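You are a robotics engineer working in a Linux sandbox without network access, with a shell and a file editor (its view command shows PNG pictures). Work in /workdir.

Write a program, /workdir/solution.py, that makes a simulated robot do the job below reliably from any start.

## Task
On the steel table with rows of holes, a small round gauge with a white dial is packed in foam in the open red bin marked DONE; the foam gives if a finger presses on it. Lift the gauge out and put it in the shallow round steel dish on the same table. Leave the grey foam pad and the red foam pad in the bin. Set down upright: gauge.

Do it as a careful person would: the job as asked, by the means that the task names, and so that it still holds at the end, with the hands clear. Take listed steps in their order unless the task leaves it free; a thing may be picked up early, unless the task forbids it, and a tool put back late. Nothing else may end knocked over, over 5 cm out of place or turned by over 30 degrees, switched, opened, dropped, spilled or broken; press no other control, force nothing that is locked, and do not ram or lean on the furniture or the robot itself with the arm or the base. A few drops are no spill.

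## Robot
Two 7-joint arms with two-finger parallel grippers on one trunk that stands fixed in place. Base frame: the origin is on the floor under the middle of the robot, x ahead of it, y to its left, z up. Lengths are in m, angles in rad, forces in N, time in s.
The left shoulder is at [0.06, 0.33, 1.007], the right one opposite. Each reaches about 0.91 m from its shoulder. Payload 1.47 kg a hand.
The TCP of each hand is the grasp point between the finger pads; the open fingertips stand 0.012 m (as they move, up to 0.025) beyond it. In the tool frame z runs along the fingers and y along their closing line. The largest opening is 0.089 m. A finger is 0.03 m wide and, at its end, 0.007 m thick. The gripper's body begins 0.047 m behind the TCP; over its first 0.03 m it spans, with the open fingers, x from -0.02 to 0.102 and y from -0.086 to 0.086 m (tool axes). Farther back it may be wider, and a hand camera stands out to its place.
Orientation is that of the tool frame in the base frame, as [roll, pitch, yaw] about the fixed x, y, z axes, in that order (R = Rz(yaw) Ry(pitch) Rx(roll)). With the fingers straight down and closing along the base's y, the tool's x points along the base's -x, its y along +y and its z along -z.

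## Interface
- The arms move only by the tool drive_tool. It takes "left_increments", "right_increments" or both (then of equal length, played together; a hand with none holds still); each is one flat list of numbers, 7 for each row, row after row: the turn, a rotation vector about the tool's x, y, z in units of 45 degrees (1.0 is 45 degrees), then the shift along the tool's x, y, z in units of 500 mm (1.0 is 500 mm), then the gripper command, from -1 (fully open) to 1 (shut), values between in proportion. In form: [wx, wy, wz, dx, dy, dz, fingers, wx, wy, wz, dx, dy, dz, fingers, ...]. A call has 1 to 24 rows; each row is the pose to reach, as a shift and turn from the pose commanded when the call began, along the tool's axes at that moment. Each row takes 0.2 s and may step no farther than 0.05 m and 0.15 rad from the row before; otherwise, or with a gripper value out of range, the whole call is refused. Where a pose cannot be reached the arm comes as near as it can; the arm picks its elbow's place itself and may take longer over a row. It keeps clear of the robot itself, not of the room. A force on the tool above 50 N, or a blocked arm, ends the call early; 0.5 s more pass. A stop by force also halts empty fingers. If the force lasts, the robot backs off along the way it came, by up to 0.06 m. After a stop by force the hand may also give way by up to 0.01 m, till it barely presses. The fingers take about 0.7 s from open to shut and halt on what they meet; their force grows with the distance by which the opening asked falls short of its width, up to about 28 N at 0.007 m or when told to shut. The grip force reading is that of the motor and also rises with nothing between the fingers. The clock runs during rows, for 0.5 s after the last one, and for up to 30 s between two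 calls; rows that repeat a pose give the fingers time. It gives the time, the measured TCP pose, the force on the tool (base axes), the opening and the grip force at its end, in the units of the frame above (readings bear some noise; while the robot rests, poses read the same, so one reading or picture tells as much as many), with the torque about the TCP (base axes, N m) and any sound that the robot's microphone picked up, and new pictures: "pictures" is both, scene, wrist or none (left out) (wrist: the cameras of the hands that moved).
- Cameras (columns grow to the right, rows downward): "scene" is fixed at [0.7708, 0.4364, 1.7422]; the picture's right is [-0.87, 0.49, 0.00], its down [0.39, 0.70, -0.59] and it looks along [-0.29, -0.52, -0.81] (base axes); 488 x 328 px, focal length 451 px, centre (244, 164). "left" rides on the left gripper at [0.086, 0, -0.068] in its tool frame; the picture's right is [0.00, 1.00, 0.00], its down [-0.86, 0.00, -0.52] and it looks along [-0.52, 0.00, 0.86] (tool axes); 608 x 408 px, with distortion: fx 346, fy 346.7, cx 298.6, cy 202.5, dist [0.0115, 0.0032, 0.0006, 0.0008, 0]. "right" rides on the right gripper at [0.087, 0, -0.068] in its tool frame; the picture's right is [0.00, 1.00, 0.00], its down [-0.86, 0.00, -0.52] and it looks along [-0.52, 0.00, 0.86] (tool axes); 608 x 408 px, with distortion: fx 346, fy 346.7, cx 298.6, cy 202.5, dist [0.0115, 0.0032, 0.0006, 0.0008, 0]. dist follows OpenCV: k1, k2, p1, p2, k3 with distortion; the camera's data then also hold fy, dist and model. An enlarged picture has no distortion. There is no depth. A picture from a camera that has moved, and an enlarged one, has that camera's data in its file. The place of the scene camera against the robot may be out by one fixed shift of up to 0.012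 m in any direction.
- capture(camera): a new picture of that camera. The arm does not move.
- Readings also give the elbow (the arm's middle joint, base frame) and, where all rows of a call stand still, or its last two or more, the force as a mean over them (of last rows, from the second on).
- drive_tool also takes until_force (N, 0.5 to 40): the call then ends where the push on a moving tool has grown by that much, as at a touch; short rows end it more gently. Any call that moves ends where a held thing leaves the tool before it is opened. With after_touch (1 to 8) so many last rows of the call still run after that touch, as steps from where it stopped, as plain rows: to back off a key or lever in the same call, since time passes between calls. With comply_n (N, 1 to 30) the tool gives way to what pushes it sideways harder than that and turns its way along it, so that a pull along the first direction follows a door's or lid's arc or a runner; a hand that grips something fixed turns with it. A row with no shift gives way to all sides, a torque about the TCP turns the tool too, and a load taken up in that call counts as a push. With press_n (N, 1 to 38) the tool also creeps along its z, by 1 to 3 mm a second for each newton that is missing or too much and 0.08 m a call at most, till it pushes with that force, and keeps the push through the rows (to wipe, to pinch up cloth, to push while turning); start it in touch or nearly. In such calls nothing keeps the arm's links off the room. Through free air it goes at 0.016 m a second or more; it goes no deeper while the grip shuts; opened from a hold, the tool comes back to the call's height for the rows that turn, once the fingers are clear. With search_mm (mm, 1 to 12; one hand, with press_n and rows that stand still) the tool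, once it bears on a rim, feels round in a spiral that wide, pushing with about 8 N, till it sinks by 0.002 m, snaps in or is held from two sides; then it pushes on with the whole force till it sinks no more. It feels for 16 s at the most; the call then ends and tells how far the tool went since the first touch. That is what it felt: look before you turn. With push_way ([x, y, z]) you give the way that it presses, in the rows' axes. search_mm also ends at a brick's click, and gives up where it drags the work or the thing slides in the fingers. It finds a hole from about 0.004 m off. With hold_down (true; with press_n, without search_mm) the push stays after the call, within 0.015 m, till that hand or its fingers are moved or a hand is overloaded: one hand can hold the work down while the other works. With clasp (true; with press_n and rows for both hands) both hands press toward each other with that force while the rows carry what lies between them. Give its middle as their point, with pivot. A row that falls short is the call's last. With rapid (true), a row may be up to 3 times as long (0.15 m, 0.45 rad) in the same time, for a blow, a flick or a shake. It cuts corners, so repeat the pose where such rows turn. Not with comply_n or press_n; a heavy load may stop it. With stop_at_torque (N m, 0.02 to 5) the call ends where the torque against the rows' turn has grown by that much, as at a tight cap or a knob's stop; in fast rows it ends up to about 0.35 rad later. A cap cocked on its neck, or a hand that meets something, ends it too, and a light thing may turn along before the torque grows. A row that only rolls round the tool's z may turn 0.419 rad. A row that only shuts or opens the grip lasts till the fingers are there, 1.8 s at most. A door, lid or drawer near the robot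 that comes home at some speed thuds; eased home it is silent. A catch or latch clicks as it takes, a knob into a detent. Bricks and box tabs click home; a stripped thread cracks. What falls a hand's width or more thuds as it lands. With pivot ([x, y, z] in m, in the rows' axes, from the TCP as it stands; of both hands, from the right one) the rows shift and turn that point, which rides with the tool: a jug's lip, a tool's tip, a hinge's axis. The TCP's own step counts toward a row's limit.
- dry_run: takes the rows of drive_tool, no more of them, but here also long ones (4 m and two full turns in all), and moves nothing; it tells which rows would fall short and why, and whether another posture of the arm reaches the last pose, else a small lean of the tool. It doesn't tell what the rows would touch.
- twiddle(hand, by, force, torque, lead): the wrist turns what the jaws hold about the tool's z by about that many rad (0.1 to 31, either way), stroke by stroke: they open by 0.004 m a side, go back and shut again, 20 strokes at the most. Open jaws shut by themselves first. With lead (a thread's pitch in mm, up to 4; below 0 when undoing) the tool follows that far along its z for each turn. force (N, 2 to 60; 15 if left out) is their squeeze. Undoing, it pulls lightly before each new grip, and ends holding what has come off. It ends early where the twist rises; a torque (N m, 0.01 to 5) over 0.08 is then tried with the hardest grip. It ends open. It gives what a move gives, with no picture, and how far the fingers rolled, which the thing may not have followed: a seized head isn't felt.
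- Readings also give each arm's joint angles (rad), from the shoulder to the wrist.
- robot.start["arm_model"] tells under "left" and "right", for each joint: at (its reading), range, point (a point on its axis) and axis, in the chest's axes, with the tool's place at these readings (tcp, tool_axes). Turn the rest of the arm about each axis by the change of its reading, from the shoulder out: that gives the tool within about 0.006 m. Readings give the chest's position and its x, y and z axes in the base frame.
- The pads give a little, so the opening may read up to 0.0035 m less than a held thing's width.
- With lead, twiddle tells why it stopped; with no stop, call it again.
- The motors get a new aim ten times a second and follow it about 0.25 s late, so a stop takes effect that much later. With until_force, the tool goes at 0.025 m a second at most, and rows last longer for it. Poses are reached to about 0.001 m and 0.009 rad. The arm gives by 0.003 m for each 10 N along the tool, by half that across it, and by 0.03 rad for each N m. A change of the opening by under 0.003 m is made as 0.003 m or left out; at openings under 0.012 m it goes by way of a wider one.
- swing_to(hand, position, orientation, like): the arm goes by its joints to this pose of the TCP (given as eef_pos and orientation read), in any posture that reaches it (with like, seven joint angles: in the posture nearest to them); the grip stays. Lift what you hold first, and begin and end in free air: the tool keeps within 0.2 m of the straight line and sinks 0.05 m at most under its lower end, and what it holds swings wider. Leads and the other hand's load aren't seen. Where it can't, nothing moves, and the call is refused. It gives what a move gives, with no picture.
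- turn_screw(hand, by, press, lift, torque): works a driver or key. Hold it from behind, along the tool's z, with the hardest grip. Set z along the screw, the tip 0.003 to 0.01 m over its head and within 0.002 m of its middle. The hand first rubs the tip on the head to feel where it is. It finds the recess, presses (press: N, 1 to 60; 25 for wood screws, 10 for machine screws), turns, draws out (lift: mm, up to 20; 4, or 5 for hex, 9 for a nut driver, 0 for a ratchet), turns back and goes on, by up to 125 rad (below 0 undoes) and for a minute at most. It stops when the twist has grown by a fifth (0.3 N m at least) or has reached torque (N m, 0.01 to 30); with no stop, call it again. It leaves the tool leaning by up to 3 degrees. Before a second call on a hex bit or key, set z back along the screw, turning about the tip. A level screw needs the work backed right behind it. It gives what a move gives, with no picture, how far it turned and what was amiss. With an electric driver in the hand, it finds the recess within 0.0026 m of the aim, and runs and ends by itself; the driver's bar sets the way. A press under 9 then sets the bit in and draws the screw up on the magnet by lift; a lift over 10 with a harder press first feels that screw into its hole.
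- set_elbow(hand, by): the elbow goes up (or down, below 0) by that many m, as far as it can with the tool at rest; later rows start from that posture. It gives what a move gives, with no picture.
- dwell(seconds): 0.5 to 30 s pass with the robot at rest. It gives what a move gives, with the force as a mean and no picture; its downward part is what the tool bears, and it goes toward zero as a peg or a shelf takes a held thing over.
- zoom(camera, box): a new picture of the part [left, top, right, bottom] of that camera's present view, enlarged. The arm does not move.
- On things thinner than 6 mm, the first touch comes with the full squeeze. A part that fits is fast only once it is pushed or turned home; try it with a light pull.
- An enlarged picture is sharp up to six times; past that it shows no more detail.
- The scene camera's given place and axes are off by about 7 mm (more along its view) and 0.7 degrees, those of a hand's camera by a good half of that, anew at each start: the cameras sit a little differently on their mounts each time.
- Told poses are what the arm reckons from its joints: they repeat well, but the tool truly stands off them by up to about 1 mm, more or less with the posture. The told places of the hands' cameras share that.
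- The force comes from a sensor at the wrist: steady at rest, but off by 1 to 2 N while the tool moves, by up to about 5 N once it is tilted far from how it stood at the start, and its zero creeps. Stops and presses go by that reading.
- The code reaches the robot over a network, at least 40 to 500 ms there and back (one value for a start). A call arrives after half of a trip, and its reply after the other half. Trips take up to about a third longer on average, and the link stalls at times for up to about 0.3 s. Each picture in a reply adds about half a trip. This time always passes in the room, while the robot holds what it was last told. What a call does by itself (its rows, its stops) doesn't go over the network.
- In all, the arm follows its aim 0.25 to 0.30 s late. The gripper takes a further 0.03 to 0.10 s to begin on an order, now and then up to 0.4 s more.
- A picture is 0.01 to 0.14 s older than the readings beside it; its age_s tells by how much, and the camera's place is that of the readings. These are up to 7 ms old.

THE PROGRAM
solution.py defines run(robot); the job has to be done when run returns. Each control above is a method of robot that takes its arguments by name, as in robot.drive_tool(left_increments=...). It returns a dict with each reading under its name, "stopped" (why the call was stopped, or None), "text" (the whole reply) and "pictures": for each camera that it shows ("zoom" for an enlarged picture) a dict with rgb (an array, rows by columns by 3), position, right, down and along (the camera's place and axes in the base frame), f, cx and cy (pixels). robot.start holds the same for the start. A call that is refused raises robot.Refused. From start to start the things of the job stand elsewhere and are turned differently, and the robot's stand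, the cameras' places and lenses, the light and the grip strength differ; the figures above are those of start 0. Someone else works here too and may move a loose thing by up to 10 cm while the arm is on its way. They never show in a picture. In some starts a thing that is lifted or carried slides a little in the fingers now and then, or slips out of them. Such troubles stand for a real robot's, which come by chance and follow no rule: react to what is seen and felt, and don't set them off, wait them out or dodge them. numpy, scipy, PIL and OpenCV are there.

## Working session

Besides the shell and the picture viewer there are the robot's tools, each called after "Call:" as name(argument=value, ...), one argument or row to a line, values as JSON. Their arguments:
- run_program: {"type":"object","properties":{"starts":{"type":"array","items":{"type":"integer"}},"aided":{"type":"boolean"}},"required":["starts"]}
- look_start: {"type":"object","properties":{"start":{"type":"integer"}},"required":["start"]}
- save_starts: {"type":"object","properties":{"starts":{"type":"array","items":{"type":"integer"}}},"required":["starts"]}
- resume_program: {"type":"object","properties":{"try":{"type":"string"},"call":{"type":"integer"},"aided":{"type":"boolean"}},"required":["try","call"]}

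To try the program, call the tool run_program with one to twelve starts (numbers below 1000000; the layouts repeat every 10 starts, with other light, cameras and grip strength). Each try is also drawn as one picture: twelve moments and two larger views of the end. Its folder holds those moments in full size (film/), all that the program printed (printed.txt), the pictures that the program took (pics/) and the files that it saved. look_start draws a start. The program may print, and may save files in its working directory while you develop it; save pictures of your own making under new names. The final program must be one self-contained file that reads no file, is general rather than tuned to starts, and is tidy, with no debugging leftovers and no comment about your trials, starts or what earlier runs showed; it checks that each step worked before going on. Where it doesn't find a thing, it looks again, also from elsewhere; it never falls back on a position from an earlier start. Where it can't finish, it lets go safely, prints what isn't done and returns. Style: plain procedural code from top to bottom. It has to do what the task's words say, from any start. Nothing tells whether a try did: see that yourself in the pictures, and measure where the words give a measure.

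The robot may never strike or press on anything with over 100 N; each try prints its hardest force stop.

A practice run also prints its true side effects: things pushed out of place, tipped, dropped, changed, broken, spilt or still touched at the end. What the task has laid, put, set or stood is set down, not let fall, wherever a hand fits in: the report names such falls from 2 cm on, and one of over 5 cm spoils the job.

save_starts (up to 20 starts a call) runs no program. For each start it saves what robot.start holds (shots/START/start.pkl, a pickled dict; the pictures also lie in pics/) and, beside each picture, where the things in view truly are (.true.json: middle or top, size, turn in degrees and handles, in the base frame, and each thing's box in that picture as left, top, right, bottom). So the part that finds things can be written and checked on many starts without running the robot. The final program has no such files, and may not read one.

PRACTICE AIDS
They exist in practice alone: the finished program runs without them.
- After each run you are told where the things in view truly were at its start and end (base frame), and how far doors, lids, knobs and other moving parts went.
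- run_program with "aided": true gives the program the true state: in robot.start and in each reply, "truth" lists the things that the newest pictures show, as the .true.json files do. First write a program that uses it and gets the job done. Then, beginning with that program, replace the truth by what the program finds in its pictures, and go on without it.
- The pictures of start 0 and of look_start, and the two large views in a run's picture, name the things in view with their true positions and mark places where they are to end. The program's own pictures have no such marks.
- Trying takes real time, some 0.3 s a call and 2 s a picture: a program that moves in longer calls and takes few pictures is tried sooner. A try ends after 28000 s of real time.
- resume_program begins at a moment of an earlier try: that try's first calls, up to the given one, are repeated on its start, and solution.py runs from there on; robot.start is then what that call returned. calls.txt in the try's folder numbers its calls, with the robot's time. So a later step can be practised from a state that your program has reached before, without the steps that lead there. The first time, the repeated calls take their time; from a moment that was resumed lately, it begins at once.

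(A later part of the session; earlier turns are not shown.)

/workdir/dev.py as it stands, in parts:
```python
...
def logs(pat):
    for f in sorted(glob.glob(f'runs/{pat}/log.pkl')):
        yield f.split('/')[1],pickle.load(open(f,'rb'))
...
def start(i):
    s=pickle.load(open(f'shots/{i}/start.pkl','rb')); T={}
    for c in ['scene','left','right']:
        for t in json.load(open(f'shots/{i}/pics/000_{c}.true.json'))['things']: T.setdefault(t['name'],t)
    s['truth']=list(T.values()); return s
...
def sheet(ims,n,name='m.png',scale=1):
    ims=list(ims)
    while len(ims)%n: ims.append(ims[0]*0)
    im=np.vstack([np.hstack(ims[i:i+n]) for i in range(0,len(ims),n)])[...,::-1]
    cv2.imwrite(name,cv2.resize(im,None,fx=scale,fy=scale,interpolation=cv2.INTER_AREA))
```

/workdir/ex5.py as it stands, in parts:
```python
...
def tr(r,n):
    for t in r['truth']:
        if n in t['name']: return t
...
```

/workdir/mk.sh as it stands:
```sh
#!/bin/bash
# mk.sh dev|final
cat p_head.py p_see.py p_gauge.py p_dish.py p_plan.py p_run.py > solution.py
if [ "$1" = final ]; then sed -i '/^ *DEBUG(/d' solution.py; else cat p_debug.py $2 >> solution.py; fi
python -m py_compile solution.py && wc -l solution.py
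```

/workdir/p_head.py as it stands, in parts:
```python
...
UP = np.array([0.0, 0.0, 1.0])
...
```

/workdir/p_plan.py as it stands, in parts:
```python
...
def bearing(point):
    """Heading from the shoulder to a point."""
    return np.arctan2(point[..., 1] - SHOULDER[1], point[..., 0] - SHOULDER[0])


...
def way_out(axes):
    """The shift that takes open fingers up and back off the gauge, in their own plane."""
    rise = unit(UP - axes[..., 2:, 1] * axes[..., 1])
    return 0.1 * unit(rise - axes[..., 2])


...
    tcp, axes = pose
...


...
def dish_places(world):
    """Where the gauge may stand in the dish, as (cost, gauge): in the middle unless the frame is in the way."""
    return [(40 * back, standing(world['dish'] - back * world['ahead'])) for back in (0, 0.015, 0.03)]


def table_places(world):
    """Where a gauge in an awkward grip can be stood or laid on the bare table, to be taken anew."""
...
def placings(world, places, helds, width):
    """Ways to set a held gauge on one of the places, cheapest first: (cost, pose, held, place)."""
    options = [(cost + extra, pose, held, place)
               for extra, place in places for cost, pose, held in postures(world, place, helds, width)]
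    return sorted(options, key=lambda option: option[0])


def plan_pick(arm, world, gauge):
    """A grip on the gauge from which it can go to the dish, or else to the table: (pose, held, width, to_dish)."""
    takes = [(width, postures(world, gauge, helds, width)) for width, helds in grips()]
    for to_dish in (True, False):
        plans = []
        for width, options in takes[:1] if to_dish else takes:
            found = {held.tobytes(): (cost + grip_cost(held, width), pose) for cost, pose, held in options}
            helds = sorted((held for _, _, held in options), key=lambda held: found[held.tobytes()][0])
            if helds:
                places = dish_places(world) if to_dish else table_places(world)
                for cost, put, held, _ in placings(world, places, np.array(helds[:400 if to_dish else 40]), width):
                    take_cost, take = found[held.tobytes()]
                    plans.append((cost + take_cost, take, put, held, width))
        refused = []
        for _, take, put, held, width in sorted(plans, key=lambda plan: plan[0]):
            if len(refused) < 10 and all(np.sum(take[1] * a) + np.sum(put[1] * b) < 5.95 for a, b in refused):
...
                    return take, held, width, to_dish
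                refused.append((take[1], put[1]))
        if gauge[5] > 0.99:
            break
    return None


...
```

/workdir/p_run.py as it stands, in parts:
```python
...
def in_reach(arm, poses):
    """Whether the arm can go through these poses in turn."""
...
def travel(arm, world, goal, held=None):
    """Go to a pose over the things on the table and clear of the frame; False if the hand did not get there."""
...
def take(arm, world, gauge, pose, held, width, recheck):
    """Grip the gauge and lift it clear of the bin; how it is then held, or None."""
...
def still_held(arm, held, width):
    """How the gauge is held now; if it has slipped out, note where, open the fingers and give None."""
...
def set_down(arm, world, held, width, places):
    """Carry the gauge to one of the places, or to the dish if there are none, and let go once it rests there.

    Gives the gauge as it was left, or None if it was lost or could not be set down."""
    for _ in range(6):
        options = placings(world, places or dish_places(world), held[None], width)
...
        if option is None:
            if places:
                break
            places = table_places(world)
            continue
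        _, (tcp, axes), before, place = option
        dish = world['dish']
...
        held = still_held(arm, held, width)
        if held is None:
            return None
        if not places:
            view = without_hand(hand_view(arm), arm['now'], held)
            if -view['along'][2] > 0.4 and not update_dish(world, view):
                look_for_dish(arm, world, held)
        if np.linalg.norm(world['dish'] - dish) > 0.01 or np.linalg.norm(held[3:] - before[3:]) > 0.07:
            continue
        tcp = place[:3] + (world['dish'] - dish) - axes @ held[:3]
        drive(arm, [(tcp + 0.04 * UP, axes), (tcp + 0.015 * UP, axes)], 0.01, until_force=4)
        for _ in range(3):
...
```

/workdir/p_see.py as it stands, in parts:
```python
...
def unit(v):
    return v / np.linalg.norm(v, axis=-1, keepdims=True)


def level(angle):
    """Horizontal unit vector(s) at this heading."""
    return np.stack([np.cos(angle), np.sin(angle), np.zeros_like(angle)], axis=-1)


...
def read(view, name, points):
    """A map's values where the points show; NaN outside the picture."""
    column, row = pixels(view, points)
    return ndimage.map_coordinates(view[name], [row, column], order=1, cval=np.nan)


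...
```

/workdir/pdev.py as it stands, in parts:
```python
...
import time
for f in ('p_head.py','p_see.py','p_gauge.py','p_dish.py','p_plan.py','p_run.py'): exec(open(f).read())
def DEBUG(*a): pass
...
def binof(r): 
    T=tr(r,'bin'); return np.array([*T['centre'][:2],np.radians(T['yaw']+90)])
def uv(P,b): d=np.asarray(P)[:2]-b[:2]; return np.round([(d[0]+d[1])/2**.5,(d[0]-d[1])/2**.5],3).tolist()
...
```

```bash
cd /workdir && python - <<'EOF'
s=open('p_run.py').read()
old=s[s.index("        options = placings(world, places or dish_places(world)"):s.index("        held = still_held(arm, held, width)\n        if held is None:\n            return None\n        if not places:")]
new='''        options = placings(world, places or dish_places(world), held[None], width)
        option = next((option for option in options[:4] if in_reach(arm, way_in(option[1], not places))), None)
        if option is None:
            if places:
                break
            places = table_places(world)
            continue
        _, (tcp, axes), before, place = option
        dish = world['dish']
        travel(arm, world, way_in((tcp, axes), not places)[0], held)
'''
s=s.replace(old,new)
open('p_run.py','w').write(s)
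s=open('p_plan.py').read()
s=s.replace('''    return 0.1 * unit(rise - axes[..., 2])
''','''    return 0.1 * unit(rise - axes[..., 2])


def way_in(pose, to_dish):
    """Poses that lead down to where the gauge is set; the dish is come at from the front, to keep it in sight."""
    tcp, axes = pose
    return [(tcp + 0.07 * UP - 0.06 * to_dish * level(bearing(tcp)), axes), (tcp + 0.04 * UP, axes), pose]
''')
s=s.replace('''                if in_reach(arm, [(take[0] + way_out(take[1]), take[1]), take, (take[0] + 0.1 * UP, take[1]),
                                  (put[0] + 0.08 * UP, put[1]), put]):''','''                if in_reach(arm, [(take[0] + way_out(take[1]), take[1]), take, (take[0] + 0.1 * UP, take[1]), *way_in(put, to_dish)]):''')
open('p_plan.py','w').write(s)
EOF
./mk.sh dev; cat > t3.py <<'EOF'
exec(open('pdev.py').read())
for n,L in logs('009_*'):
    b=binof(L[0]); r=L[-1]; T=next(tr(r,'gauge') for r in L[::-1] if tr(r,'gauge'))
    print(n,'calls',open(f'runs/{n}/calls.txt').read().strip().split('\n')[-1],uv(T['centre'],b),T['centre'][2],T['tilt'],'dish',uv(tr(L[0],'dish')['centre'],b), np.round(r['left_eef_pos'],2))
EOF
python t3.py; cat ex5.py | head -40
```

```text
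1097 solution.py
009_start20 calls 10 19.4 s drive_tool [0.051, 0.076] 0.918 78 dish [0.105, 0.198] [0.52 0.04 1.09]
009_start21 calls 9 19.2 s drive_tool [-0.025, 0.018] 0.933 52 dish [0.187, 0.185] [0.35 0.1  1.09]
009_start22 calls 10 16.8 s drive_tool [0.004, 0.08] 0.918 78 dish [0.187, 0.187] [0.47 0.06 1.09]
009_start23 calls 10 16.8 s drive_tool [-0.099, 0.195] 0.918 78 dish [0.107, 0.2] [ 0.52 -0.    1.09]
009_start24 calls 10 17.8 s drive_tool [0.091, 0.071] 0.918 78 dish [0.12, 0.192] [0.48 0.04 1.09]
009_start25 calls 10 16.3 s drive_tool [0.21, 0.139] 0.918 78 dish [-0.017, 0.153] [0.39 0.04 1.09]
009_start26 calls 10 18.7 s drive_tool [0.019, 0.141] 0.929 180 dish [0.139, 0.198] [0.49 0.01 1.09]
009_start27 calls 10 18.6 s drive_tool [0.088, 0.058] 0.919 80 dish [0.091, 0.209] [0.51 0.06 1.09]
009_start28 calls 9 15.7 s drive_tool [-0.011, 0.018] 0.93 62 dish [0.154, 0.156] [0.39 0.13 1.09]
009_start29 calls 10 19.0 s drive_tool [0.105, 0.052] 0.918 78 dish [0.235, 0.102] [0.55 0.14 1.09]
009_start30 calls 10 18.9 s drive_tool [0.124, 0.086] 0.918 77 dish [0.105, 0.198] [0.59 0.02 1.09]
009_start31 calls 10 19.2 s drive_tool [0.158, -0.071] 0.919 80 dish [0.187, 0.185] [0.53 0.1  1.09]
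LOG=[]
def go(robot,r,p,R,g,step=0.03,**kw):
    p0,R0=pose(r)
    r=robot.drive_tool(left_increments=rows_to(p0,R0,p,R,g,step),**kw)
    LOG.append(r)
    return r
def tr(r,n):
    for t in r['truth']:
        if n in t['name']: return t
def run(robot):
    try: job(robot)
    finally: pickle.dump([robot.start]+LOG,open('log.pkl','wb'))
def job(robot):
    r=robot.start
    rng=np.random.default_rng(int(r['left_eef_pos'][2]*1e4))
    g=np.array(tr(r,'gauge')['centre']); d=np.array(tr(r,'dish')['centre']); b=g.copy()
    lean=np.radians(22)
    for it in range(3):
        hd=np.radians(-38) if it==0 else np.arctan2(g[1]-0.33,g[0]-0.06)
        R=attitude(hd,lean)
        for k in range(3):
            tcp=g+[0,0,0.017]
            r=go(robot,r,tcp-0.09*R[:,2],R,-0.45,pictures='wrist')
            g1=np.array(tr(r,'gauge')['centre'])
            if np.linalg.norm(g1-g)<0.002: break
            print('gauge moved',g,g1); g=g1
        r=go(robot,r,tcp+[0,0,0.035],R,-0.45,step=0.02)
        r=go(robot,r,tcp,R,-0.45,step=0.01,until_force=10)
        r=go(robot,r,tcp,R,1)
        if it==0: print('grip',r['left_grip_width'],r['left_contact_force'],(pose(r)[0]-tcp).round(4))
        r=go(robot,r,tcp*[1,1,0]+[0,0,1.045],R,1,step=0.015,pictures='wrist')
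        s=rng.uniform(0.1,0.85)
        if r['left_grip_width']>0.03:
            q=(b+(d-b)*s)*[1,1,0]+[0,0,1.045]
            r=go(robot,r,q,attitude(np.radians(-25),lean),1,step=0.02,pictures='wrist')
        else: s=-1
        if r['left_grip_width']<0.03: print('slip')
        q,R=pose(r)
        r=go(robot,r,q,R,-1)
        r=robot.dwell(seconds=1)
```

Call:
resume_program(
  try="runs/009_start21",
  call=9,
  aided=true,
)

```text
start 21: the program ran to its end; ended at 32 s after 4 calls; force stops 0; side effects: engine gauge tipped; picture: runs/013_start21/film.png
truly, at the start (base frame, m): screw-in compression gauge middle [0.424, 0.142, 0.933], turned -45.0 degrees; magnetic parts dish middle [0.687, 0.143, 0.914], turned -131.0 degrees; foam applicator middle [0.461, 0.178, 0.922]; scouring pad middle [0.387, 0.105, 0.915]; finished parts bin middle [0.424, 0.142, 0.937], turned -45.0 degrees; red valve spring retainer middle [0.58, 0.34, 0.955], slid to -0.0 (shut 0.0, open 0.016); valve spring middle [0.58, 0.34, 0.917], turned -45.0 degrees
truly, at the end (base frame, m): screw-in compression gauge middle [0.419, 0.112, 0.933], turned -36.0 degrees; magnetic parts dish middle [0.687, 0.143, 0.914], turned -131.0 degrees; foam applicator middle [0.462, 0.179, 0.922]; scouring pad middle [0.388, 0.103, 0.916]; finished parts bin middle [0.424, 0.14, 0.937], turned -45.0 degrees; red valve spring retainer middle [0.58, 0.34, 0.955], slid to -0.0 (shut 0.0, open 0.016); valve spring middle [0.58, 0.34, 0.917], turned -45.0 degrees
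truly, parts that move: red valve spring retainer slides from 0 (shut) to 16 (open) mm: -0 at the start, -0 to -0 on the way, -0 at the end
Not done: there is no room to grip the gauge and stand it in the dish.
```

Call:
resume_program(
  try="runs/009_start28",
  call=9,
  aided=true,
)

```text
start 28: the program ran to its end; ended at 26 s after 4 calls; force stops 0; side effects: engine gauge tipped; engine gauge was dropped, not set down; screw-in compression gauge was let fall 6 cm into its place; picture: runs/014_start28/film.png
truly, at the start (base frame, m): screw-in compression gauge middle [0.46, 0.177, 0.933], turned -45.0 degrees; magnetic parts dish middle [0.679, 0.176, 0.914], turned -124.0 degrees; foam applicator middle [0.496, 0.214, 0.922]; scouring pad middle [0.423, 0.14, 0.915]; finished parts bin middle [0.46, 0.177, 0.937], turned -45.0 degrees; red valve spring retainer middle [0.615, 0.375, 0.955], slid to -0.0 (shut 0.0, open 0.016)
truly, at the end (base frame, m): screw-in compression gauge middle [0.465, 0.157, 0.93], turned -29.0 degrees; magnetic parts dish middle [0.679, 0.176, 0.914], turned -124.0 degrees; foam applicator middle [0.498, 0.213, 0.922]; scouring pad middle [0.426, 0.139, 0.919]; finished parts bin middle [0.462, 0.174, 0.937], turned -44.0 degrees; red valve spring retainer middle [0.615, 0.375, 0.955], slid to -0.0 (shut 0.0, open 0.016); valve spring middle [0.615, 0.375, 0.917], turned -45.0 degrees
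truly, parts that move: red valve spring retainer slides from 0 (shut) to 16 (open) mm: -0 at the start, -0 to -0 on the way, -0 at the end
Not done: there is no room to grip the gauge and stand it in the dish.
```

Call:
resume_program(
  try="runs/009_start20",
  call=10,
  aided=true,
)

```text
start 20: the program ran to its end; ended at 90 s after 37 calls; force stops 0; side effects: engine gauge tipped; engine gauge was dropped, not set down; screw-in compression gauge was let fall 7 cm into its place; picture: runs/015_start20/film.png
truly, at the start (base frame, m): screw-in compression gauge middle [0.53, 0.106, 0.933], turned -45.0 degrees; magnetic parts dish middle [0.744, 0.04, 0.914], turned -113.0 degrees; foam applicator middle [0.567, 0.143, 0.922]; scouring pad middle [0.494, 0.07, 0.915]; finished parts bin middle [0.53, 0.106, 0.937], turned -45.0 degrees; red valve spring retainer middle [0.686, 0.304, 0.955], slid to -0.0 (shut 0.0, open 0.016)
truly, at the end (base frame, m): screw-in compression gauge middle [0.627, 0.034, 0.918], turned -64.0 degrees; magnetic parts dish middle [0.744, 0.04, 0.914], turned -113.0 degrees; foam applicator middle [0.563, 0.148, 0.922]; scouring pad middle [0.491, 0.072, 0.915]; finished parts bin middle [0.525, 0.111, 0.937], turned -43.0 degrees; red valve spring retainer middle [0.686, 0.304, 0.955], slid to -0.0 (shut 0.0, open 0.016); valve spring middle [0.686, 0.304, 0.917], turned -45.0 degrees
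truly, parts that move: red valve spring retainer slides from 0 (shut) to 16 (open) mm: -0 at the start, -0 to -0 on the way, -0 at the end
Not done: there is no room to grip the gauge and stand it in the dish.
```

```bash
cd /workdir; for d in runs/013_* runs/014_* runs/015_*; do echo $d; cut -c1-160 $d/debug.txt; done
```

```text
runs/013_start21
seen t32 [0.419, 0.111, 0.93] tilt 52 [6.054, 8.348] ([-0.0, -1.0, -3.0], 52)
runs/014_start28
seen t26 [0.466, 0.154, 0.929] tilt 61 [7.996, 9.726] ([1.0, -3.0, -1.0], 62)
runs/015_start20
seen t31 [0.626, 0.085, 0.916] tilt 74 [3.87, 1.157] ([6.0, -3.0, -2.0], 78)
seen t40 [0.622, 0.086, 0.915] tilt 78 [4.616, 5.178] ([2.0, -2.0, -3.0], 78)
dry left hand would fall short: row 3, 4, 5, 6, 7, 9, 10, 11, 12, 13, 14, 15, 16, 17, 18, 19, 20, 21, 22, 23, 24 (row 3: joint 1 at its end (1 is at the s
plan t40 [0.622, 0.086, 0.919] tilt 78 z 0.933 lean 4 twist -12 beta 82 off [0.0, 0.0, 10.0] w 0.044 dish False ([2.0, -2.0, 1.0], 78)
near t46 [0.623, 0.086, 0.917] tilt 74 [4.886, 0.002] ([3.0, -2.0, -1.0], 78)
held t56 [0.62, 0.088, 1.024] tilt 78 9.849 ([-1.0, -1.0, 1.0], 78)
dry left hand would fall short: row 2, 3, 4, 5, 6, 7, 8, 9, 10, 11, 12 (row 2: joint 1 at its end (1 is at the shoulder); short by 0.004 m and 0.035 rad; 
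held t61 [0.629, 0.045, 1.017] tilt 78 9.867 ([2.0, -1.0, -1.0], 78)
stop t69.5 stopped in row 12 (left hand): the force on the tool changed F [-0.1, -0.1, -0.3]
held t70 [0.627, 0.033, 0.919] tilt 78 10.22 ([-0.0, -1.0, 1.0], 78)
touch t70 [0.627, 0.033, 0.919] tilt 78 [1.0, 0.0] ([-0.0, -1.0, 1.0], 78)
seen t80 [0.628, 0.033, 0.918] tilt 77 [6.261, 8.653] ([1.0, -1.0, 0.0], 78)
dry left hand would fall short: row 1, 2, 3, 4, 5, 6, 7, 8, 9, 10, 11, 12, 13 (row 1: joint 1 at its end (1 is at the shoulder); short by 0.022 m and 0.08
dry left hand would fall short: row 1, 2, 3, 4, 5, 6, 7, 8, 9, 10, 11, 12, 13, 14, 15 (row 1: joint 1 at its end (1 is at the shoulder); short by 0.032 m 
dry left hand would fall short: row 1, 2, 3, 4, 5, 6, 7, 8, 9, 10, 11, 12, 13, 14, 15, 16, 17, 18, 19, 20, 21, 22, 23, 24 (row 1: joint 1 at its end (1 is
dry left hand would fall short: row 1, 2, 3, 4, 5, 6, 7, 8, 9, 10, 11, 12, 13, 14, 15, 16, 20, 21, 22, 23, 24 (row 1: joint 1 at its end (1 is at the shou
dry left hand would fall short: row 1, 2, 3, 4, 5, 6, 7, 8, 9, 10, 11, 12, 13, 14, 15, 16, 17, 18, 19, 20, 21, 22, 23, 24 (row 1: joint 1 at its end (1 is
dry left hand would fall short: row 2, 3, 4, 5, 6, 10, 11, 12, 13, 14, 15, 16, 17, 18, 19, 20, 21, 22, 23, 24 (row 2: joint 1 at its end (1 is at the shou
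dry left hand would fall short: row 2, 3, 4, 5, 6, 10, 11, 12, 13, 14, 15, 16, 17, 18 (row 2: joint 1 at its end (1 is at the shoulder); short by 0.004 m 
dry left hand would fall short: row 2, 3, 4, 5, 6, 10, 11, 12, 13, 14 (row 2: joint 1 at its end (1 is at the shoulder); short by 0.004 m and 0.017 rad; a
dry left hand would fall short: row 2, 3, 4, 5, 6, 10, 11, 12, 13 (row 2: joint 1 at its end (1 is at the shoulder); short by 0.004 m and 0.017 rad; anoth
dry left hand would fall short: row 4, 5, 6, 7, 8, 9, 10, 11, 12, 13, 14, 15, 16, 17, 18, 19, 20, 21, 22, 23, 24 (row 4: joint 7 at its end (1 is at the s
dry left hand would fall short: row 2, 3, 4, 5, 6, 7, 10, 11, 12, 13, 14 (row 2: joint 1 at its end (1 is at the shoulder); short by 0.01 m and 0.035 rad;
dry left hand would fall short: row 2, 3, 4, 5, 6, 7, 10, 11, 12, 13, 14 (row 2: joint 1 at its end (1 is at the shoulder); short by 0.01 m and 0.035 rad;
dry left hand would fall short: row 1, 2, 3, 4, 5, 6, 7, 8, 9, 10, 11, 12, 13, 14, 15 (row 1: joint 1 at its end (1 is at the shoulder); short by 0.012 m 
dry left hand would fall short: row 2, 3, 4, 5, 6, 7, 10, 11, 12, 13, 14, 15, 16, 17, 18, 19, 20, 21 (row 2: joint 1 at its end (1 is at the shoulder); sh
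dry left hand would fall short: row 1, 2, 3, 4, 5, 6, 7, 8, 9, 10, 11, 12, 13, 14, 15, 16, 17, 18, 19, 20, 21, 22, 23, 24 (row 1: joint 1 at its end (1 is
```

View /workdir/runs/015_start20/film.png

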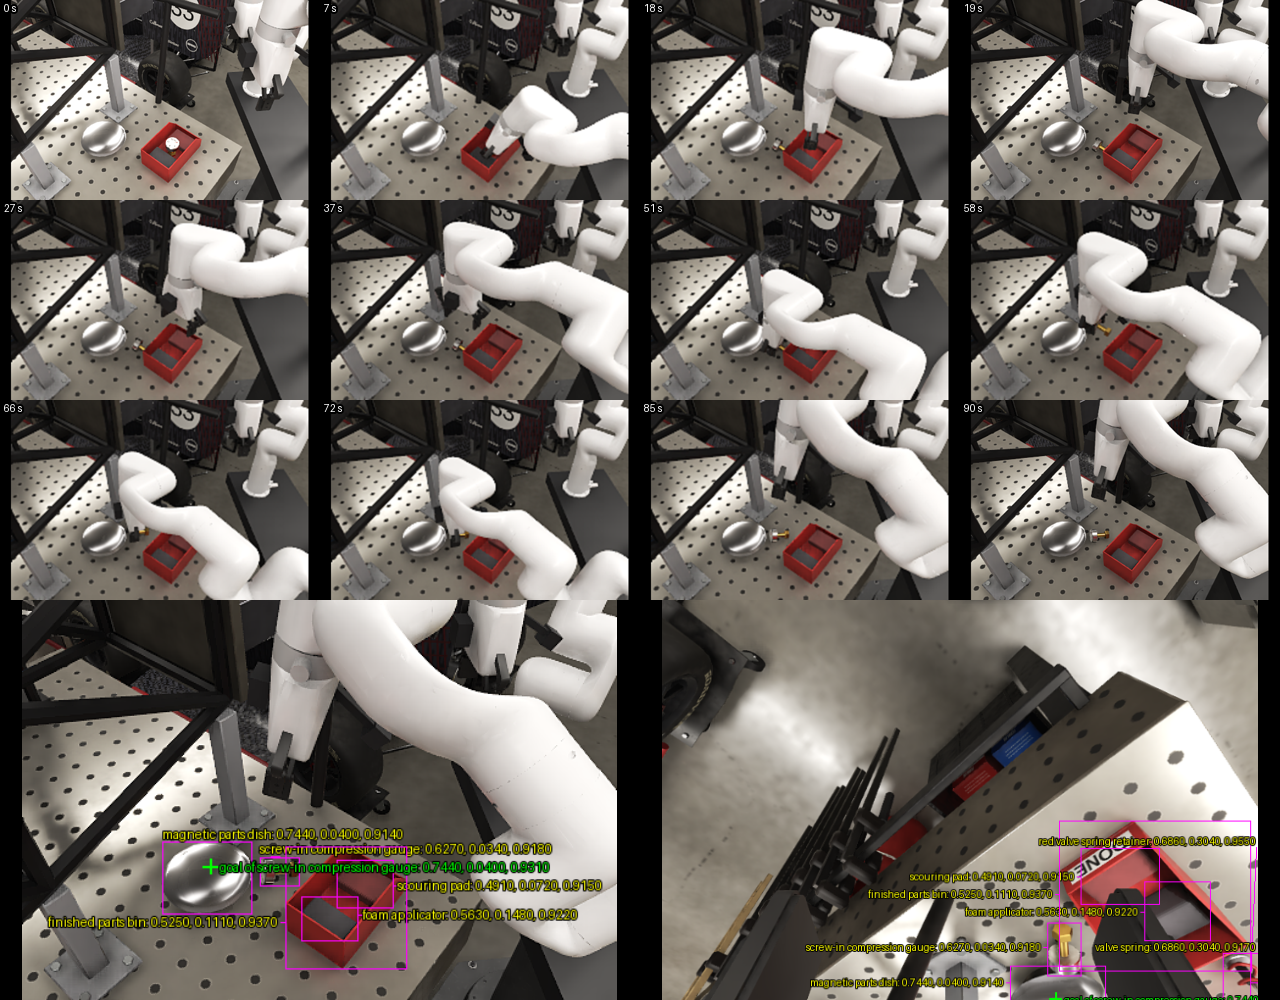

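```bash
cd /workdir && cat > t3.py <<'EOF'
exec(open('pdev.py').read())
ims=[]
for p in ('013_*','014_*'):
    n,L=next(logs(p)); 
    V=[r['pictures']['left']['rgb'] for r in L if 'left' in (r.get('pictures') or {})]
    ims+=V[-2:]
sheet(ims,2)
s=start(0); m=s['arm_model']['left']
print(m.keys() if isinstance(m,dict) else type(m)); 
import pprint; pprint.pprint(m,width=200,compact=True)
n,L=next(logs('015_*'))
for r in L:
    if 'left_joint angles' in r: print(r['clock'],r['left_joint angles'],r['left_elbow'])
EOF
python t3.py
```

```text
dict_keys(['at', 'range', 'point', 'axis', 'slides', 'tcp', 'tool_axes'])
{'at': [1.3926, -0.3173, -0.60895, 1.41197, -0.19548, 1.98584, -2.41414],
 'axis': [[0.0, 0.0, -1.0], [0.9842, 0.1772, 0.0], [0.0553, -0.3071, -0.9501], [0.7109, 0.6803, -0.1785], [-0.6835, 0.6086, -0.403], [0.6652, 0.7466, -0.0008], [0.0007, 0.0004, 1.0]],
 'point': [[0.06, 0.33, 0.0], [0.06, 0.33, 0.0], [0.0438, 0.42, 0.2784], [0.0806, 0.385, 0.2918], [0.3019, 0.2082, 0.4994], [0.3019, 0.2082, 0.4994], [0.3586, 0.1576, 0.4024]],
 'range': [[-3.05433, 3.05433], [-2.02458, 2.05949], [-3.05433, 3.05433], [-0.05236, 3.15905], [-3.05433, 3.05433], [-1.65806, 3.10669], [-3.05433, 3.05433]],
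 'slides': [False, False, False, False, False, False, False],
 'tcp': [0.3585, 0.1576, 0.2526],
 'tool_axes': [[-1.0, 0.0003, 0.0007], [0.0003, 1.0, -0.0004], [-0.0007, -0.0004, -1.0]]}
19.4 [2.655, -0.422, -1.785, 1.511, -0.475, 1.464, -2.484] [0.199, 0.346, 1.27]
23.2 [2.361, -0.316, -1.576, 1.307, -0.44, 1.539, -2.749] [0.1619, 0.3569, 1.2851]
27.4 [2.468, -0.257, -1.84, 1.663, -0.3, 1.401, -1.803] [0.1602, 0.3451, 1.2873]
30.9 [2.22, -0.407, -1.532, 1.721, -0.431, 1.405, -2.721] [0.1709, 0.3891, 1.2768]
36.6 [3.039, -0.691, -2.154, 1.087, -0.611, 1.625, -1.471] [0.272, 0.308, 1.2138]
40.1 [2.833, -0.705, -1.923, 1.236, -0.693, 1.574, -2.417] [0.269, 0.3451, 1.219]
46.0 [2.88, -0.843, -1.862, 1.129, -0.808, 1.597, -2.985] [0.294, 0.341, 1.1908]
51.3 [2.779, -0.932, -1.878, 1.384, -0.899, 1.375, -2.899] [0.3059, 0.37, 1.169]
53.1 [2.779, -0.93, -1.878, 1.384, -0.899, 1.375, -2.899] [0.3059, 0.37, 1.169]
56.0 [2.885, -0.862, -1.831, 1.108, -0.845, 1.618, -2.976] [0.2973, 0.34, 1.187]
60.7 [3.063, -1.045, -1.644, 0.887, -1.157, 1.799, -2.306] [0.319, 0.298, 1.1509]
66.3 [2.955, -1.127, -1.676, 1.133, -1.185, 1.637, -2.049] [0.332, 0.3281, 1.1279]
69.5 [2.941, -1.147, -1.686, 1.166, -1.197, 1.607, -2.037] [0.3348, 0.333, 1.1218]
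72.1 [2.941, -1.147, -1.686, 1.166, -1.197, 1.607, -2.037] [0.3348, 0.333, 1.1218]
75.2 [3.067, -1.073, -1.607, 0.911, -1.206, 1.808, -2.117] [0.322, 0.2972, 1.1449]
77.0 [3.063, -1.059, -1.606, 0.923, -1.194, 1.813, -2.033] [0.32, 0.2979, 1.149]
79.7 [2.988, -1.033, -1.501, 0.998, -1.164, 1.857, -2.592] [0.315, 0.3161, 1.1602]
83.9 [3.032, -0.829, -1.484, 0.749, -1.166, 1.969, -2.665] [0.2769, 0.3021, 1.208]
```

View /workdir/m.png

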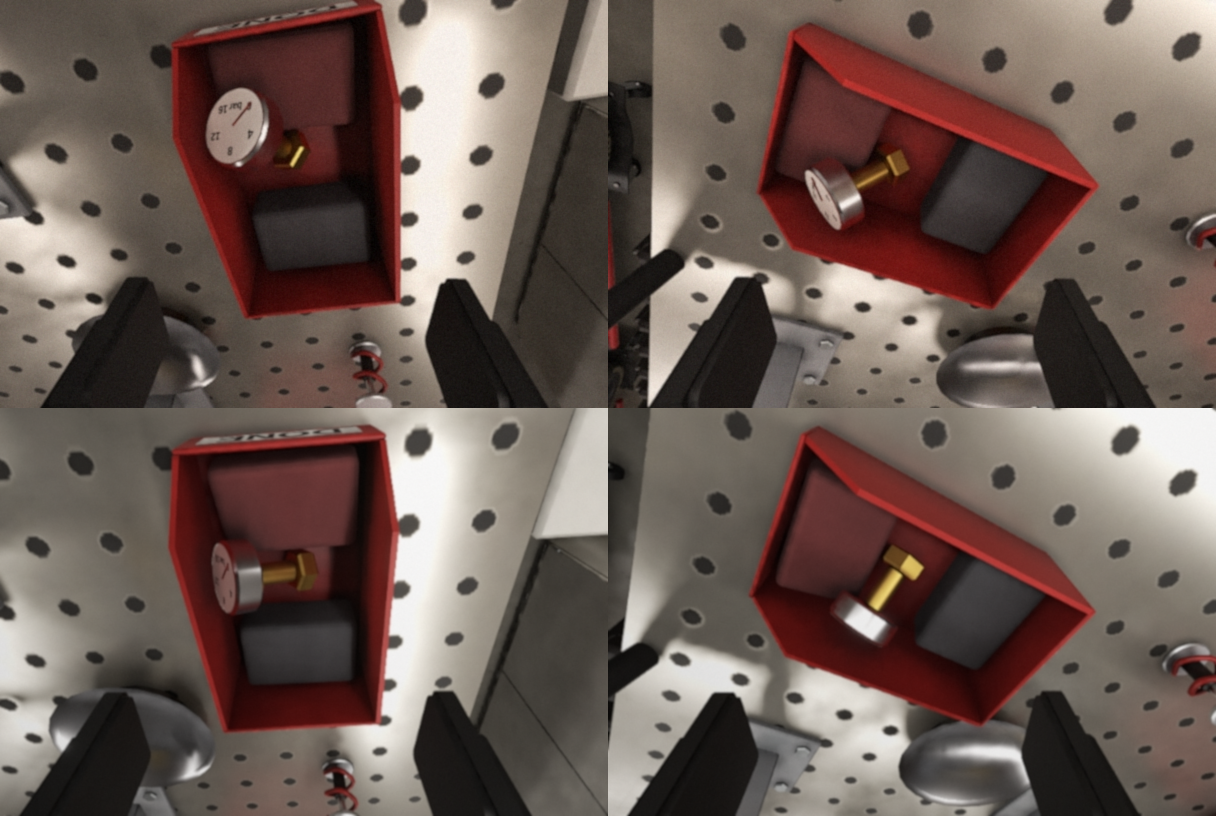

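```bash
cd /workdir && cat > t3.py <<'EOF'
exec(open('pdev.py').read())
for i in range(12):
    try: s=start(i)
    except Exception: continue
    print(i,s['left_joint angles'],np.round(s['left_eef_pos'],2),s['left_orientation'])
n,L=next(logs('012_start20'))
for r in L: print(r['clock'],r.get('left_joint angles'),r.get('left_elbow'))
EOF
python t3.py
cat > x1.py <<'EOF'
_job=do_job
def do_job(arm):
    arm['now']=arm['robot'].set_elbow(hand='left',by=0.1)
    print(arm['now']['text'][:300])
    return _job(arm)
EOF
./mk.sh dev x1.py
```

```text
0 [1.393, -0.318, -0.609, 1.412, -0.195, 1.986, -2.414] [0.36 0.16 1.26] [3.142, 0.0, -3.141]
1 [1.203, -0.721, -0.412, 1.801, -0.295, 2.0, -2.382] [0.3  0.26 1.22] [-3.141, 0.0, 3.141]
2 [1.096, -0.569, -0.4, 1.838, -0.216, 1.829, -2.443] [0.33 0.21 1.19] [-3.14, 0.0, 3.141]
3 [1.281, -0.567, -0.49, 1.747, -0.271, 1.895, -2.372] [0.33 0.2  1.21] [3.141, 0.0, 3.142]
4 [0.778, -0.449, -0.197, 1.885, -0.086, 1.698, -2.552] [0.35 0.17 1.17] [-3.142, 0.0, -3.142]
5 [0.885, -0.438, -0.269, 1.787, -0.115, 1.777, -2.522] [0.35 0.18 1.19] [3.141, 0.0, -3.14]
6 [1.222, -0.421, -0.485, 1.805, -0.194, 1.716, -2.395] [0.36 0.15 1.17] [3.14, -0.002, -3.14]
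7 [1.004, -0.586, -0.36, 1.977, -0.194, 1.719, -2.468] [0.34 0.2  1.16] [-3.14, -0.003, -3.14]
8 [1.241, -0.689, -0.407, 1.656, -0.3, 2.115, -2.381] [0.29 0.27 1.26] [3.14, 0.0, 3.141]
9 [1.052, -0.637, -0.38, 1.963, -0.229, 1.773, -2.449] [0.33 0.22 1.17] [3.142, 0.002, 3.141]
10 [1.449, -0.644, -0.576, 1.848, -0.347, 1.841, -2.269] [0.34 0.19 1.18] [3.142, 0.0, 3.141]
11 [1.04, -0.642, -0.368, 1.915, -0.225, 1.829, -2.461] [0.32 0.23 1.19] [-3.141, 0.002, -3.142]
0.0 [1.23, -0.401, -0.485, 1.644, -0.19, 1.852, -2.416] [0.0591, 0.4061, 1.2949]
3.6 [1.143, 0.086, -0.74, 1.309, 0.023, 1.471, -3.026] [0.119, 0.287, 1.296]
7.8 [1.227, 0.15, -0.81, 1.644, 0.063, 1.372, -2.065] [0.1229, 0.2679, 1.2911]
11.3 [1.126, 0.068, -0.71, 1.719, 0.042, 1.321, -3.07] [0.1172, 0.2911, 1.2973]
17.8 [1.133, -0.251, -0.627, 2.136, -0.232, 0.841, -2.957] [0.0739, 0.3721, 1.3008]
23.0 [1.138, -0.061, -0.688, 2.272, -0.098, 0.531, -3.054] [0.1, 0.323, 1.3018]
25.0 [1.136, -0.063, -0.686, 2.278, -0.105, 0.525, -3.046] [0.0997, 0.3241, 1.3018]
27.8 [1.114, -0.182, -0.628, 2.08, -0.164, 0.824, -3.016] [0.083, 0.353, 1.303]
31.9 [2.74, -0.654, -1.99, 1.408, -0.723, 1.093, -2.794] [0.258, 0.3619, 1.2269]
37.1 [2.92, -0.92, -2.018, 1.164, -0.934, 1.134, -2.784] [0.3112, 0.3382, 1.167]
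39.8 [2.911, -0.932, -2.019, 1.192, -0.951, 1.107, -2.768] [0.3131, 0.3409, 1.163]
41.6 [2.911, -0.932, -2.021, 1.192, -0.951, 1.108, -2.768] [0.3131, 0.3409, 1.163]
44.4 [2.93, -0.84, -1.936, 1.047, -0.888, 1.309, -2.829] [0.2959, 0.331, 1.1889]
1102 solution.py
```

Call:
run_program(
  starts=[20,3],
  aided=true,
)

```text
start 20: the program ran to its end; ended at 51 s after 18 calls; force stops 0; side effects: none; picture: runs/016_start20/film.png
truly, at the start (base frame, m): screw-in compression gauge middle [0.53, 0.106, 0.933], turned -45.0 degrees; magnetic parts dish middle [0.744, 0.04, 0.914], turned -113.0 degrees; foam applicator middle [0.567, 0.143, 0.922]; scouring pad middle [0.494, 0.07, 0.915]; finished parts bin middle [0.53, 0.106, 0.937], turned -45.0 degrees; red valve spring retainer middle [0.686, 0.304, 0.955], slid to -0.0 (shut 0.0, open 0.016)
truly, at the end (base frame, m): screw-in compression gauge middle [0.746, 0.04, 0.957], turned -45.0 degrees; magnetic parts dish middle [0.744, 0.04, 0.914], turned -113.0 degrees; foam applicator middle [0.568, 0.142, 0.922]; scouring pad middle [0.494, 0.07, 0.915]; finished parts bin middle [0.53, 0.106, 0.937], turned -45.0 degrees; red valve spring retainer middle [0.686, 0.304, 0.955], slid to -0.0 (shut 0.0, open 0.016); valve spring middle [0.686, 0.304, 0.917], turned -45.0 degrees
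truly, parts that move: red valve spring retainer slides from 0 (shut) to 16 (open) mm: -0 at the start, -0 to -0 on the way, -0 at the end
clock: 1.4
left_eef_pos: [0.3564, 0.1621, 1.2159]
left_orientation: [3.141, 0.0, 3.142]
left_contact_force: [0.1, 0.0, -0.3]
left_moment: [-0.01, 0.01, -0.01]
left_grip_width: 0.0889
left_grip_force: 0.1
left_joint angles: [0.815, -0.346, -0.211, 1.649, -0.073, 1.831, -2.545]
left_elbow: [0.033, 0.3
The gauge stands upright in the dish.

start 3: the program ran to its end; ended at 49 s after 18 calls; force stops 0; side effects: none; picture: runs/016_start3/film.png
truly, at the start (base frame, m): screw-in compression gauge middle [0.495, 0.071, 0.933], turned -45.0 degrees; magnetic parts dish middle [0.712, 0.005, 0.914], turned -88.0 degrees; foam applicator middle [0.532, 0.108, 0.922]; scouring pad middle [0.458, 0.034, 0.915]; finished parts bin middle [0.495, 0.071, 0.937], turned -45.0 degrees; red valve spring retainer middle [0.65, 0.269, 0.955], slid to -0.0 (shut 0.0, open 0.016); valve spring middle [0.65, 0.269, 0.917], turned -45.0 degrees
truly, at the end (base frame, m): screw-in compression gauge middle [0.711, 0.006, 0.957], turned -36.0 degrees; magnetic parts dish middle [0.712, 0.005, 0.914], turned -88.0 degrees; foam applicator middle [0.532, 0.106, 0.922]; scouring pad middle [0.458, 0.034, 0.915]; finished parts bin middle [0.495, 0.071, 0.937], turned -45.0 degrees; red valve spring retainer middle [0.65, 0.269, 0.955], slid to -0.0 (shut 0.0, open 0.016); valve spring middle [0.65, 0.269, 0.917], turned -45.0 degrees
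truly, parts that move: red valve spring retainer slides from 0 (shut) to 16 (open) mm: -0 at the start, -0 to -0 on the way, -0 at the end
clock: 1.2
left_eef_pos: [0.3344, 0.2028, 1.212]
left_orientation: [3.141, 0.0, 3.142]
left_contact_force: [0.3, 0.0, 0.3]
left_moment: [0.0, 0.05, -0.01]
left_grip_width: 0.0889
left_grip_force: 0.0
left_joint angles: [1.077, -0.518, -0.387, 1.754, -0.197, 1.871, -2.463]
left_elbow: [0.0289, 0.43, 
The gauge stands upright in the dish.
```

```bash
cd /workdir && cat > t3.py <<'EOF'
exec(open('pdev.py').read())
for n,L in logs('016_*'):
    print(n)
    for r in L:
        if 'left_elbow' in r: print(r['clock'],r.get('left_joint angles'),np.round(r.get('left_elbow'),2))
EOF
python t3.py; grep -h dry runs/016*/debug.txt
```

```text
016_start20
0.0 [1.23, -0.401, -0.485, 1.644, -0.19, 1.852, -2.416] [0.06 0.41 1.29]
1.4 [0.815, -0.346, -0.211, 1.649, -0.073, 1.831, -2.545] [0.03 0.38 1.3 ]
7.2 [0.761, 0.068, -0.323, 1.306, -0.019, 1.471, -3.004] [0.12 0.29 1.3 ]
11.9 [0.771, 0.113, -0.309, 1.644, -0.012, 1.367, -2.005] [0.13 0.28 1.29]
15.4 [0.691, 0.056, -0.262, 1.714, 0.012, 1.33, -3.053] [0.12 0.3  1.3 ]
21.1 [0.782, -0.215, -0.307, 2.15, -0.112, 0.812, -3.044] [0.06 0.35 1.3 ]
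26.4 [1.208, -0.059, -0.756, 2.267, -0.091, 0.539, -3.06] [0.1  0.32 1.3 ]
28.3 [1.203, -0.061, -0.75, 2.271, -0.101, 0.536, -3.047] [0.1  0.32 1.3 ]
31.3 [1.175, -0.185, -0.682, 2.073, -0.185, 0.836, -2.993] [0.09 0.36 1.3 ]
36.0 [2.793, -0.73, -1.97, 1.318, -0.789, 1.143, -2.782] [0.27 0.36 1.21]
41.8 [3.0, -0.963, -2.046, 1.051, -0.948, 1.164, -2.803] [0.32 0.32 1.16]
44.7 [2.99, -0.976, -2.047, 1.075, -0.963, 1.14, -2.789] [0.32 0.32 1.15]
47.2 [2.99, -0.976, -2.047, 1.077, -0.963, 1.138, -2.789] [0.32 0.32 1.15]
50.6 [3.032, -0.888, -1.977, 0.911, -0.915, 1.344, -2.854] [0.3  0.31 1.18]
016_start3
0.0 [1.281, -0.567, -0.49, 1.747, -0.271, 1.895, -2.372] [0.05 0.45 1.28]
1.2 [1.077, -0.518, -0.387, 1.754, -0.197, 1.871, -2.463] [0.03 0.43 1.29]
6.9 [1.107, 0.017, -0.6, 1.37, -0.035, 1.457, -2.991] [0.11 0.3  1.3 ]
11.5 [1.108, 0.059, -0.532, 1.712, -0.021, 1.358, -2.009] [0.11 0.29 1.3 ]
15.0 [1.045, -0.005, -0.497, 1.782, -0.005, 1.319, -3.026] [0.1 0.3 1.3]
20.9 [1.107, -0.387, -0.527, 2.313, -0.265, 0.689, -3.023] [0.05 0.4  1.29]
26.1 [1.267, -0.176, -0.742, 2.421, -0.206, 0.363, -3.075] [0.09 0.35 1.3 ]
27.9 [1.262, -0.178, -0.737, 2.426, -0.213, 0.356, -3.068] [0.09 0.35 1.3 ]
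30.7 [1.26, -0.326, -0.675, 2.232, -0.284, 0.686, -3.012] [0.07 0.39 1.3 ]
35.2 [2.728, -0.562, -1.981, 1.555, -0.738, 0.918, -2.686] [0.24 0.36 1.24]
41.0 [2.913, -0.829, -2.053, 1.342, -0.962, 0.949, -2.639] [0.3  0.34 1.19]
43.6 [2.909, -0.843, -2.059, 1.363, -0.981, 0.925, -2.621] [0.3  0.34 1.18]
46.0 [2.909, -0.843, -2.059, 1.363, -0.981, 0.925, -2.621] [0.3  0.34 1.18]
48.8 [2.857, -0.735, -1.93, 1.292, -0.888, 1.101, -2.686] [0.28 0.34 1.21]
```

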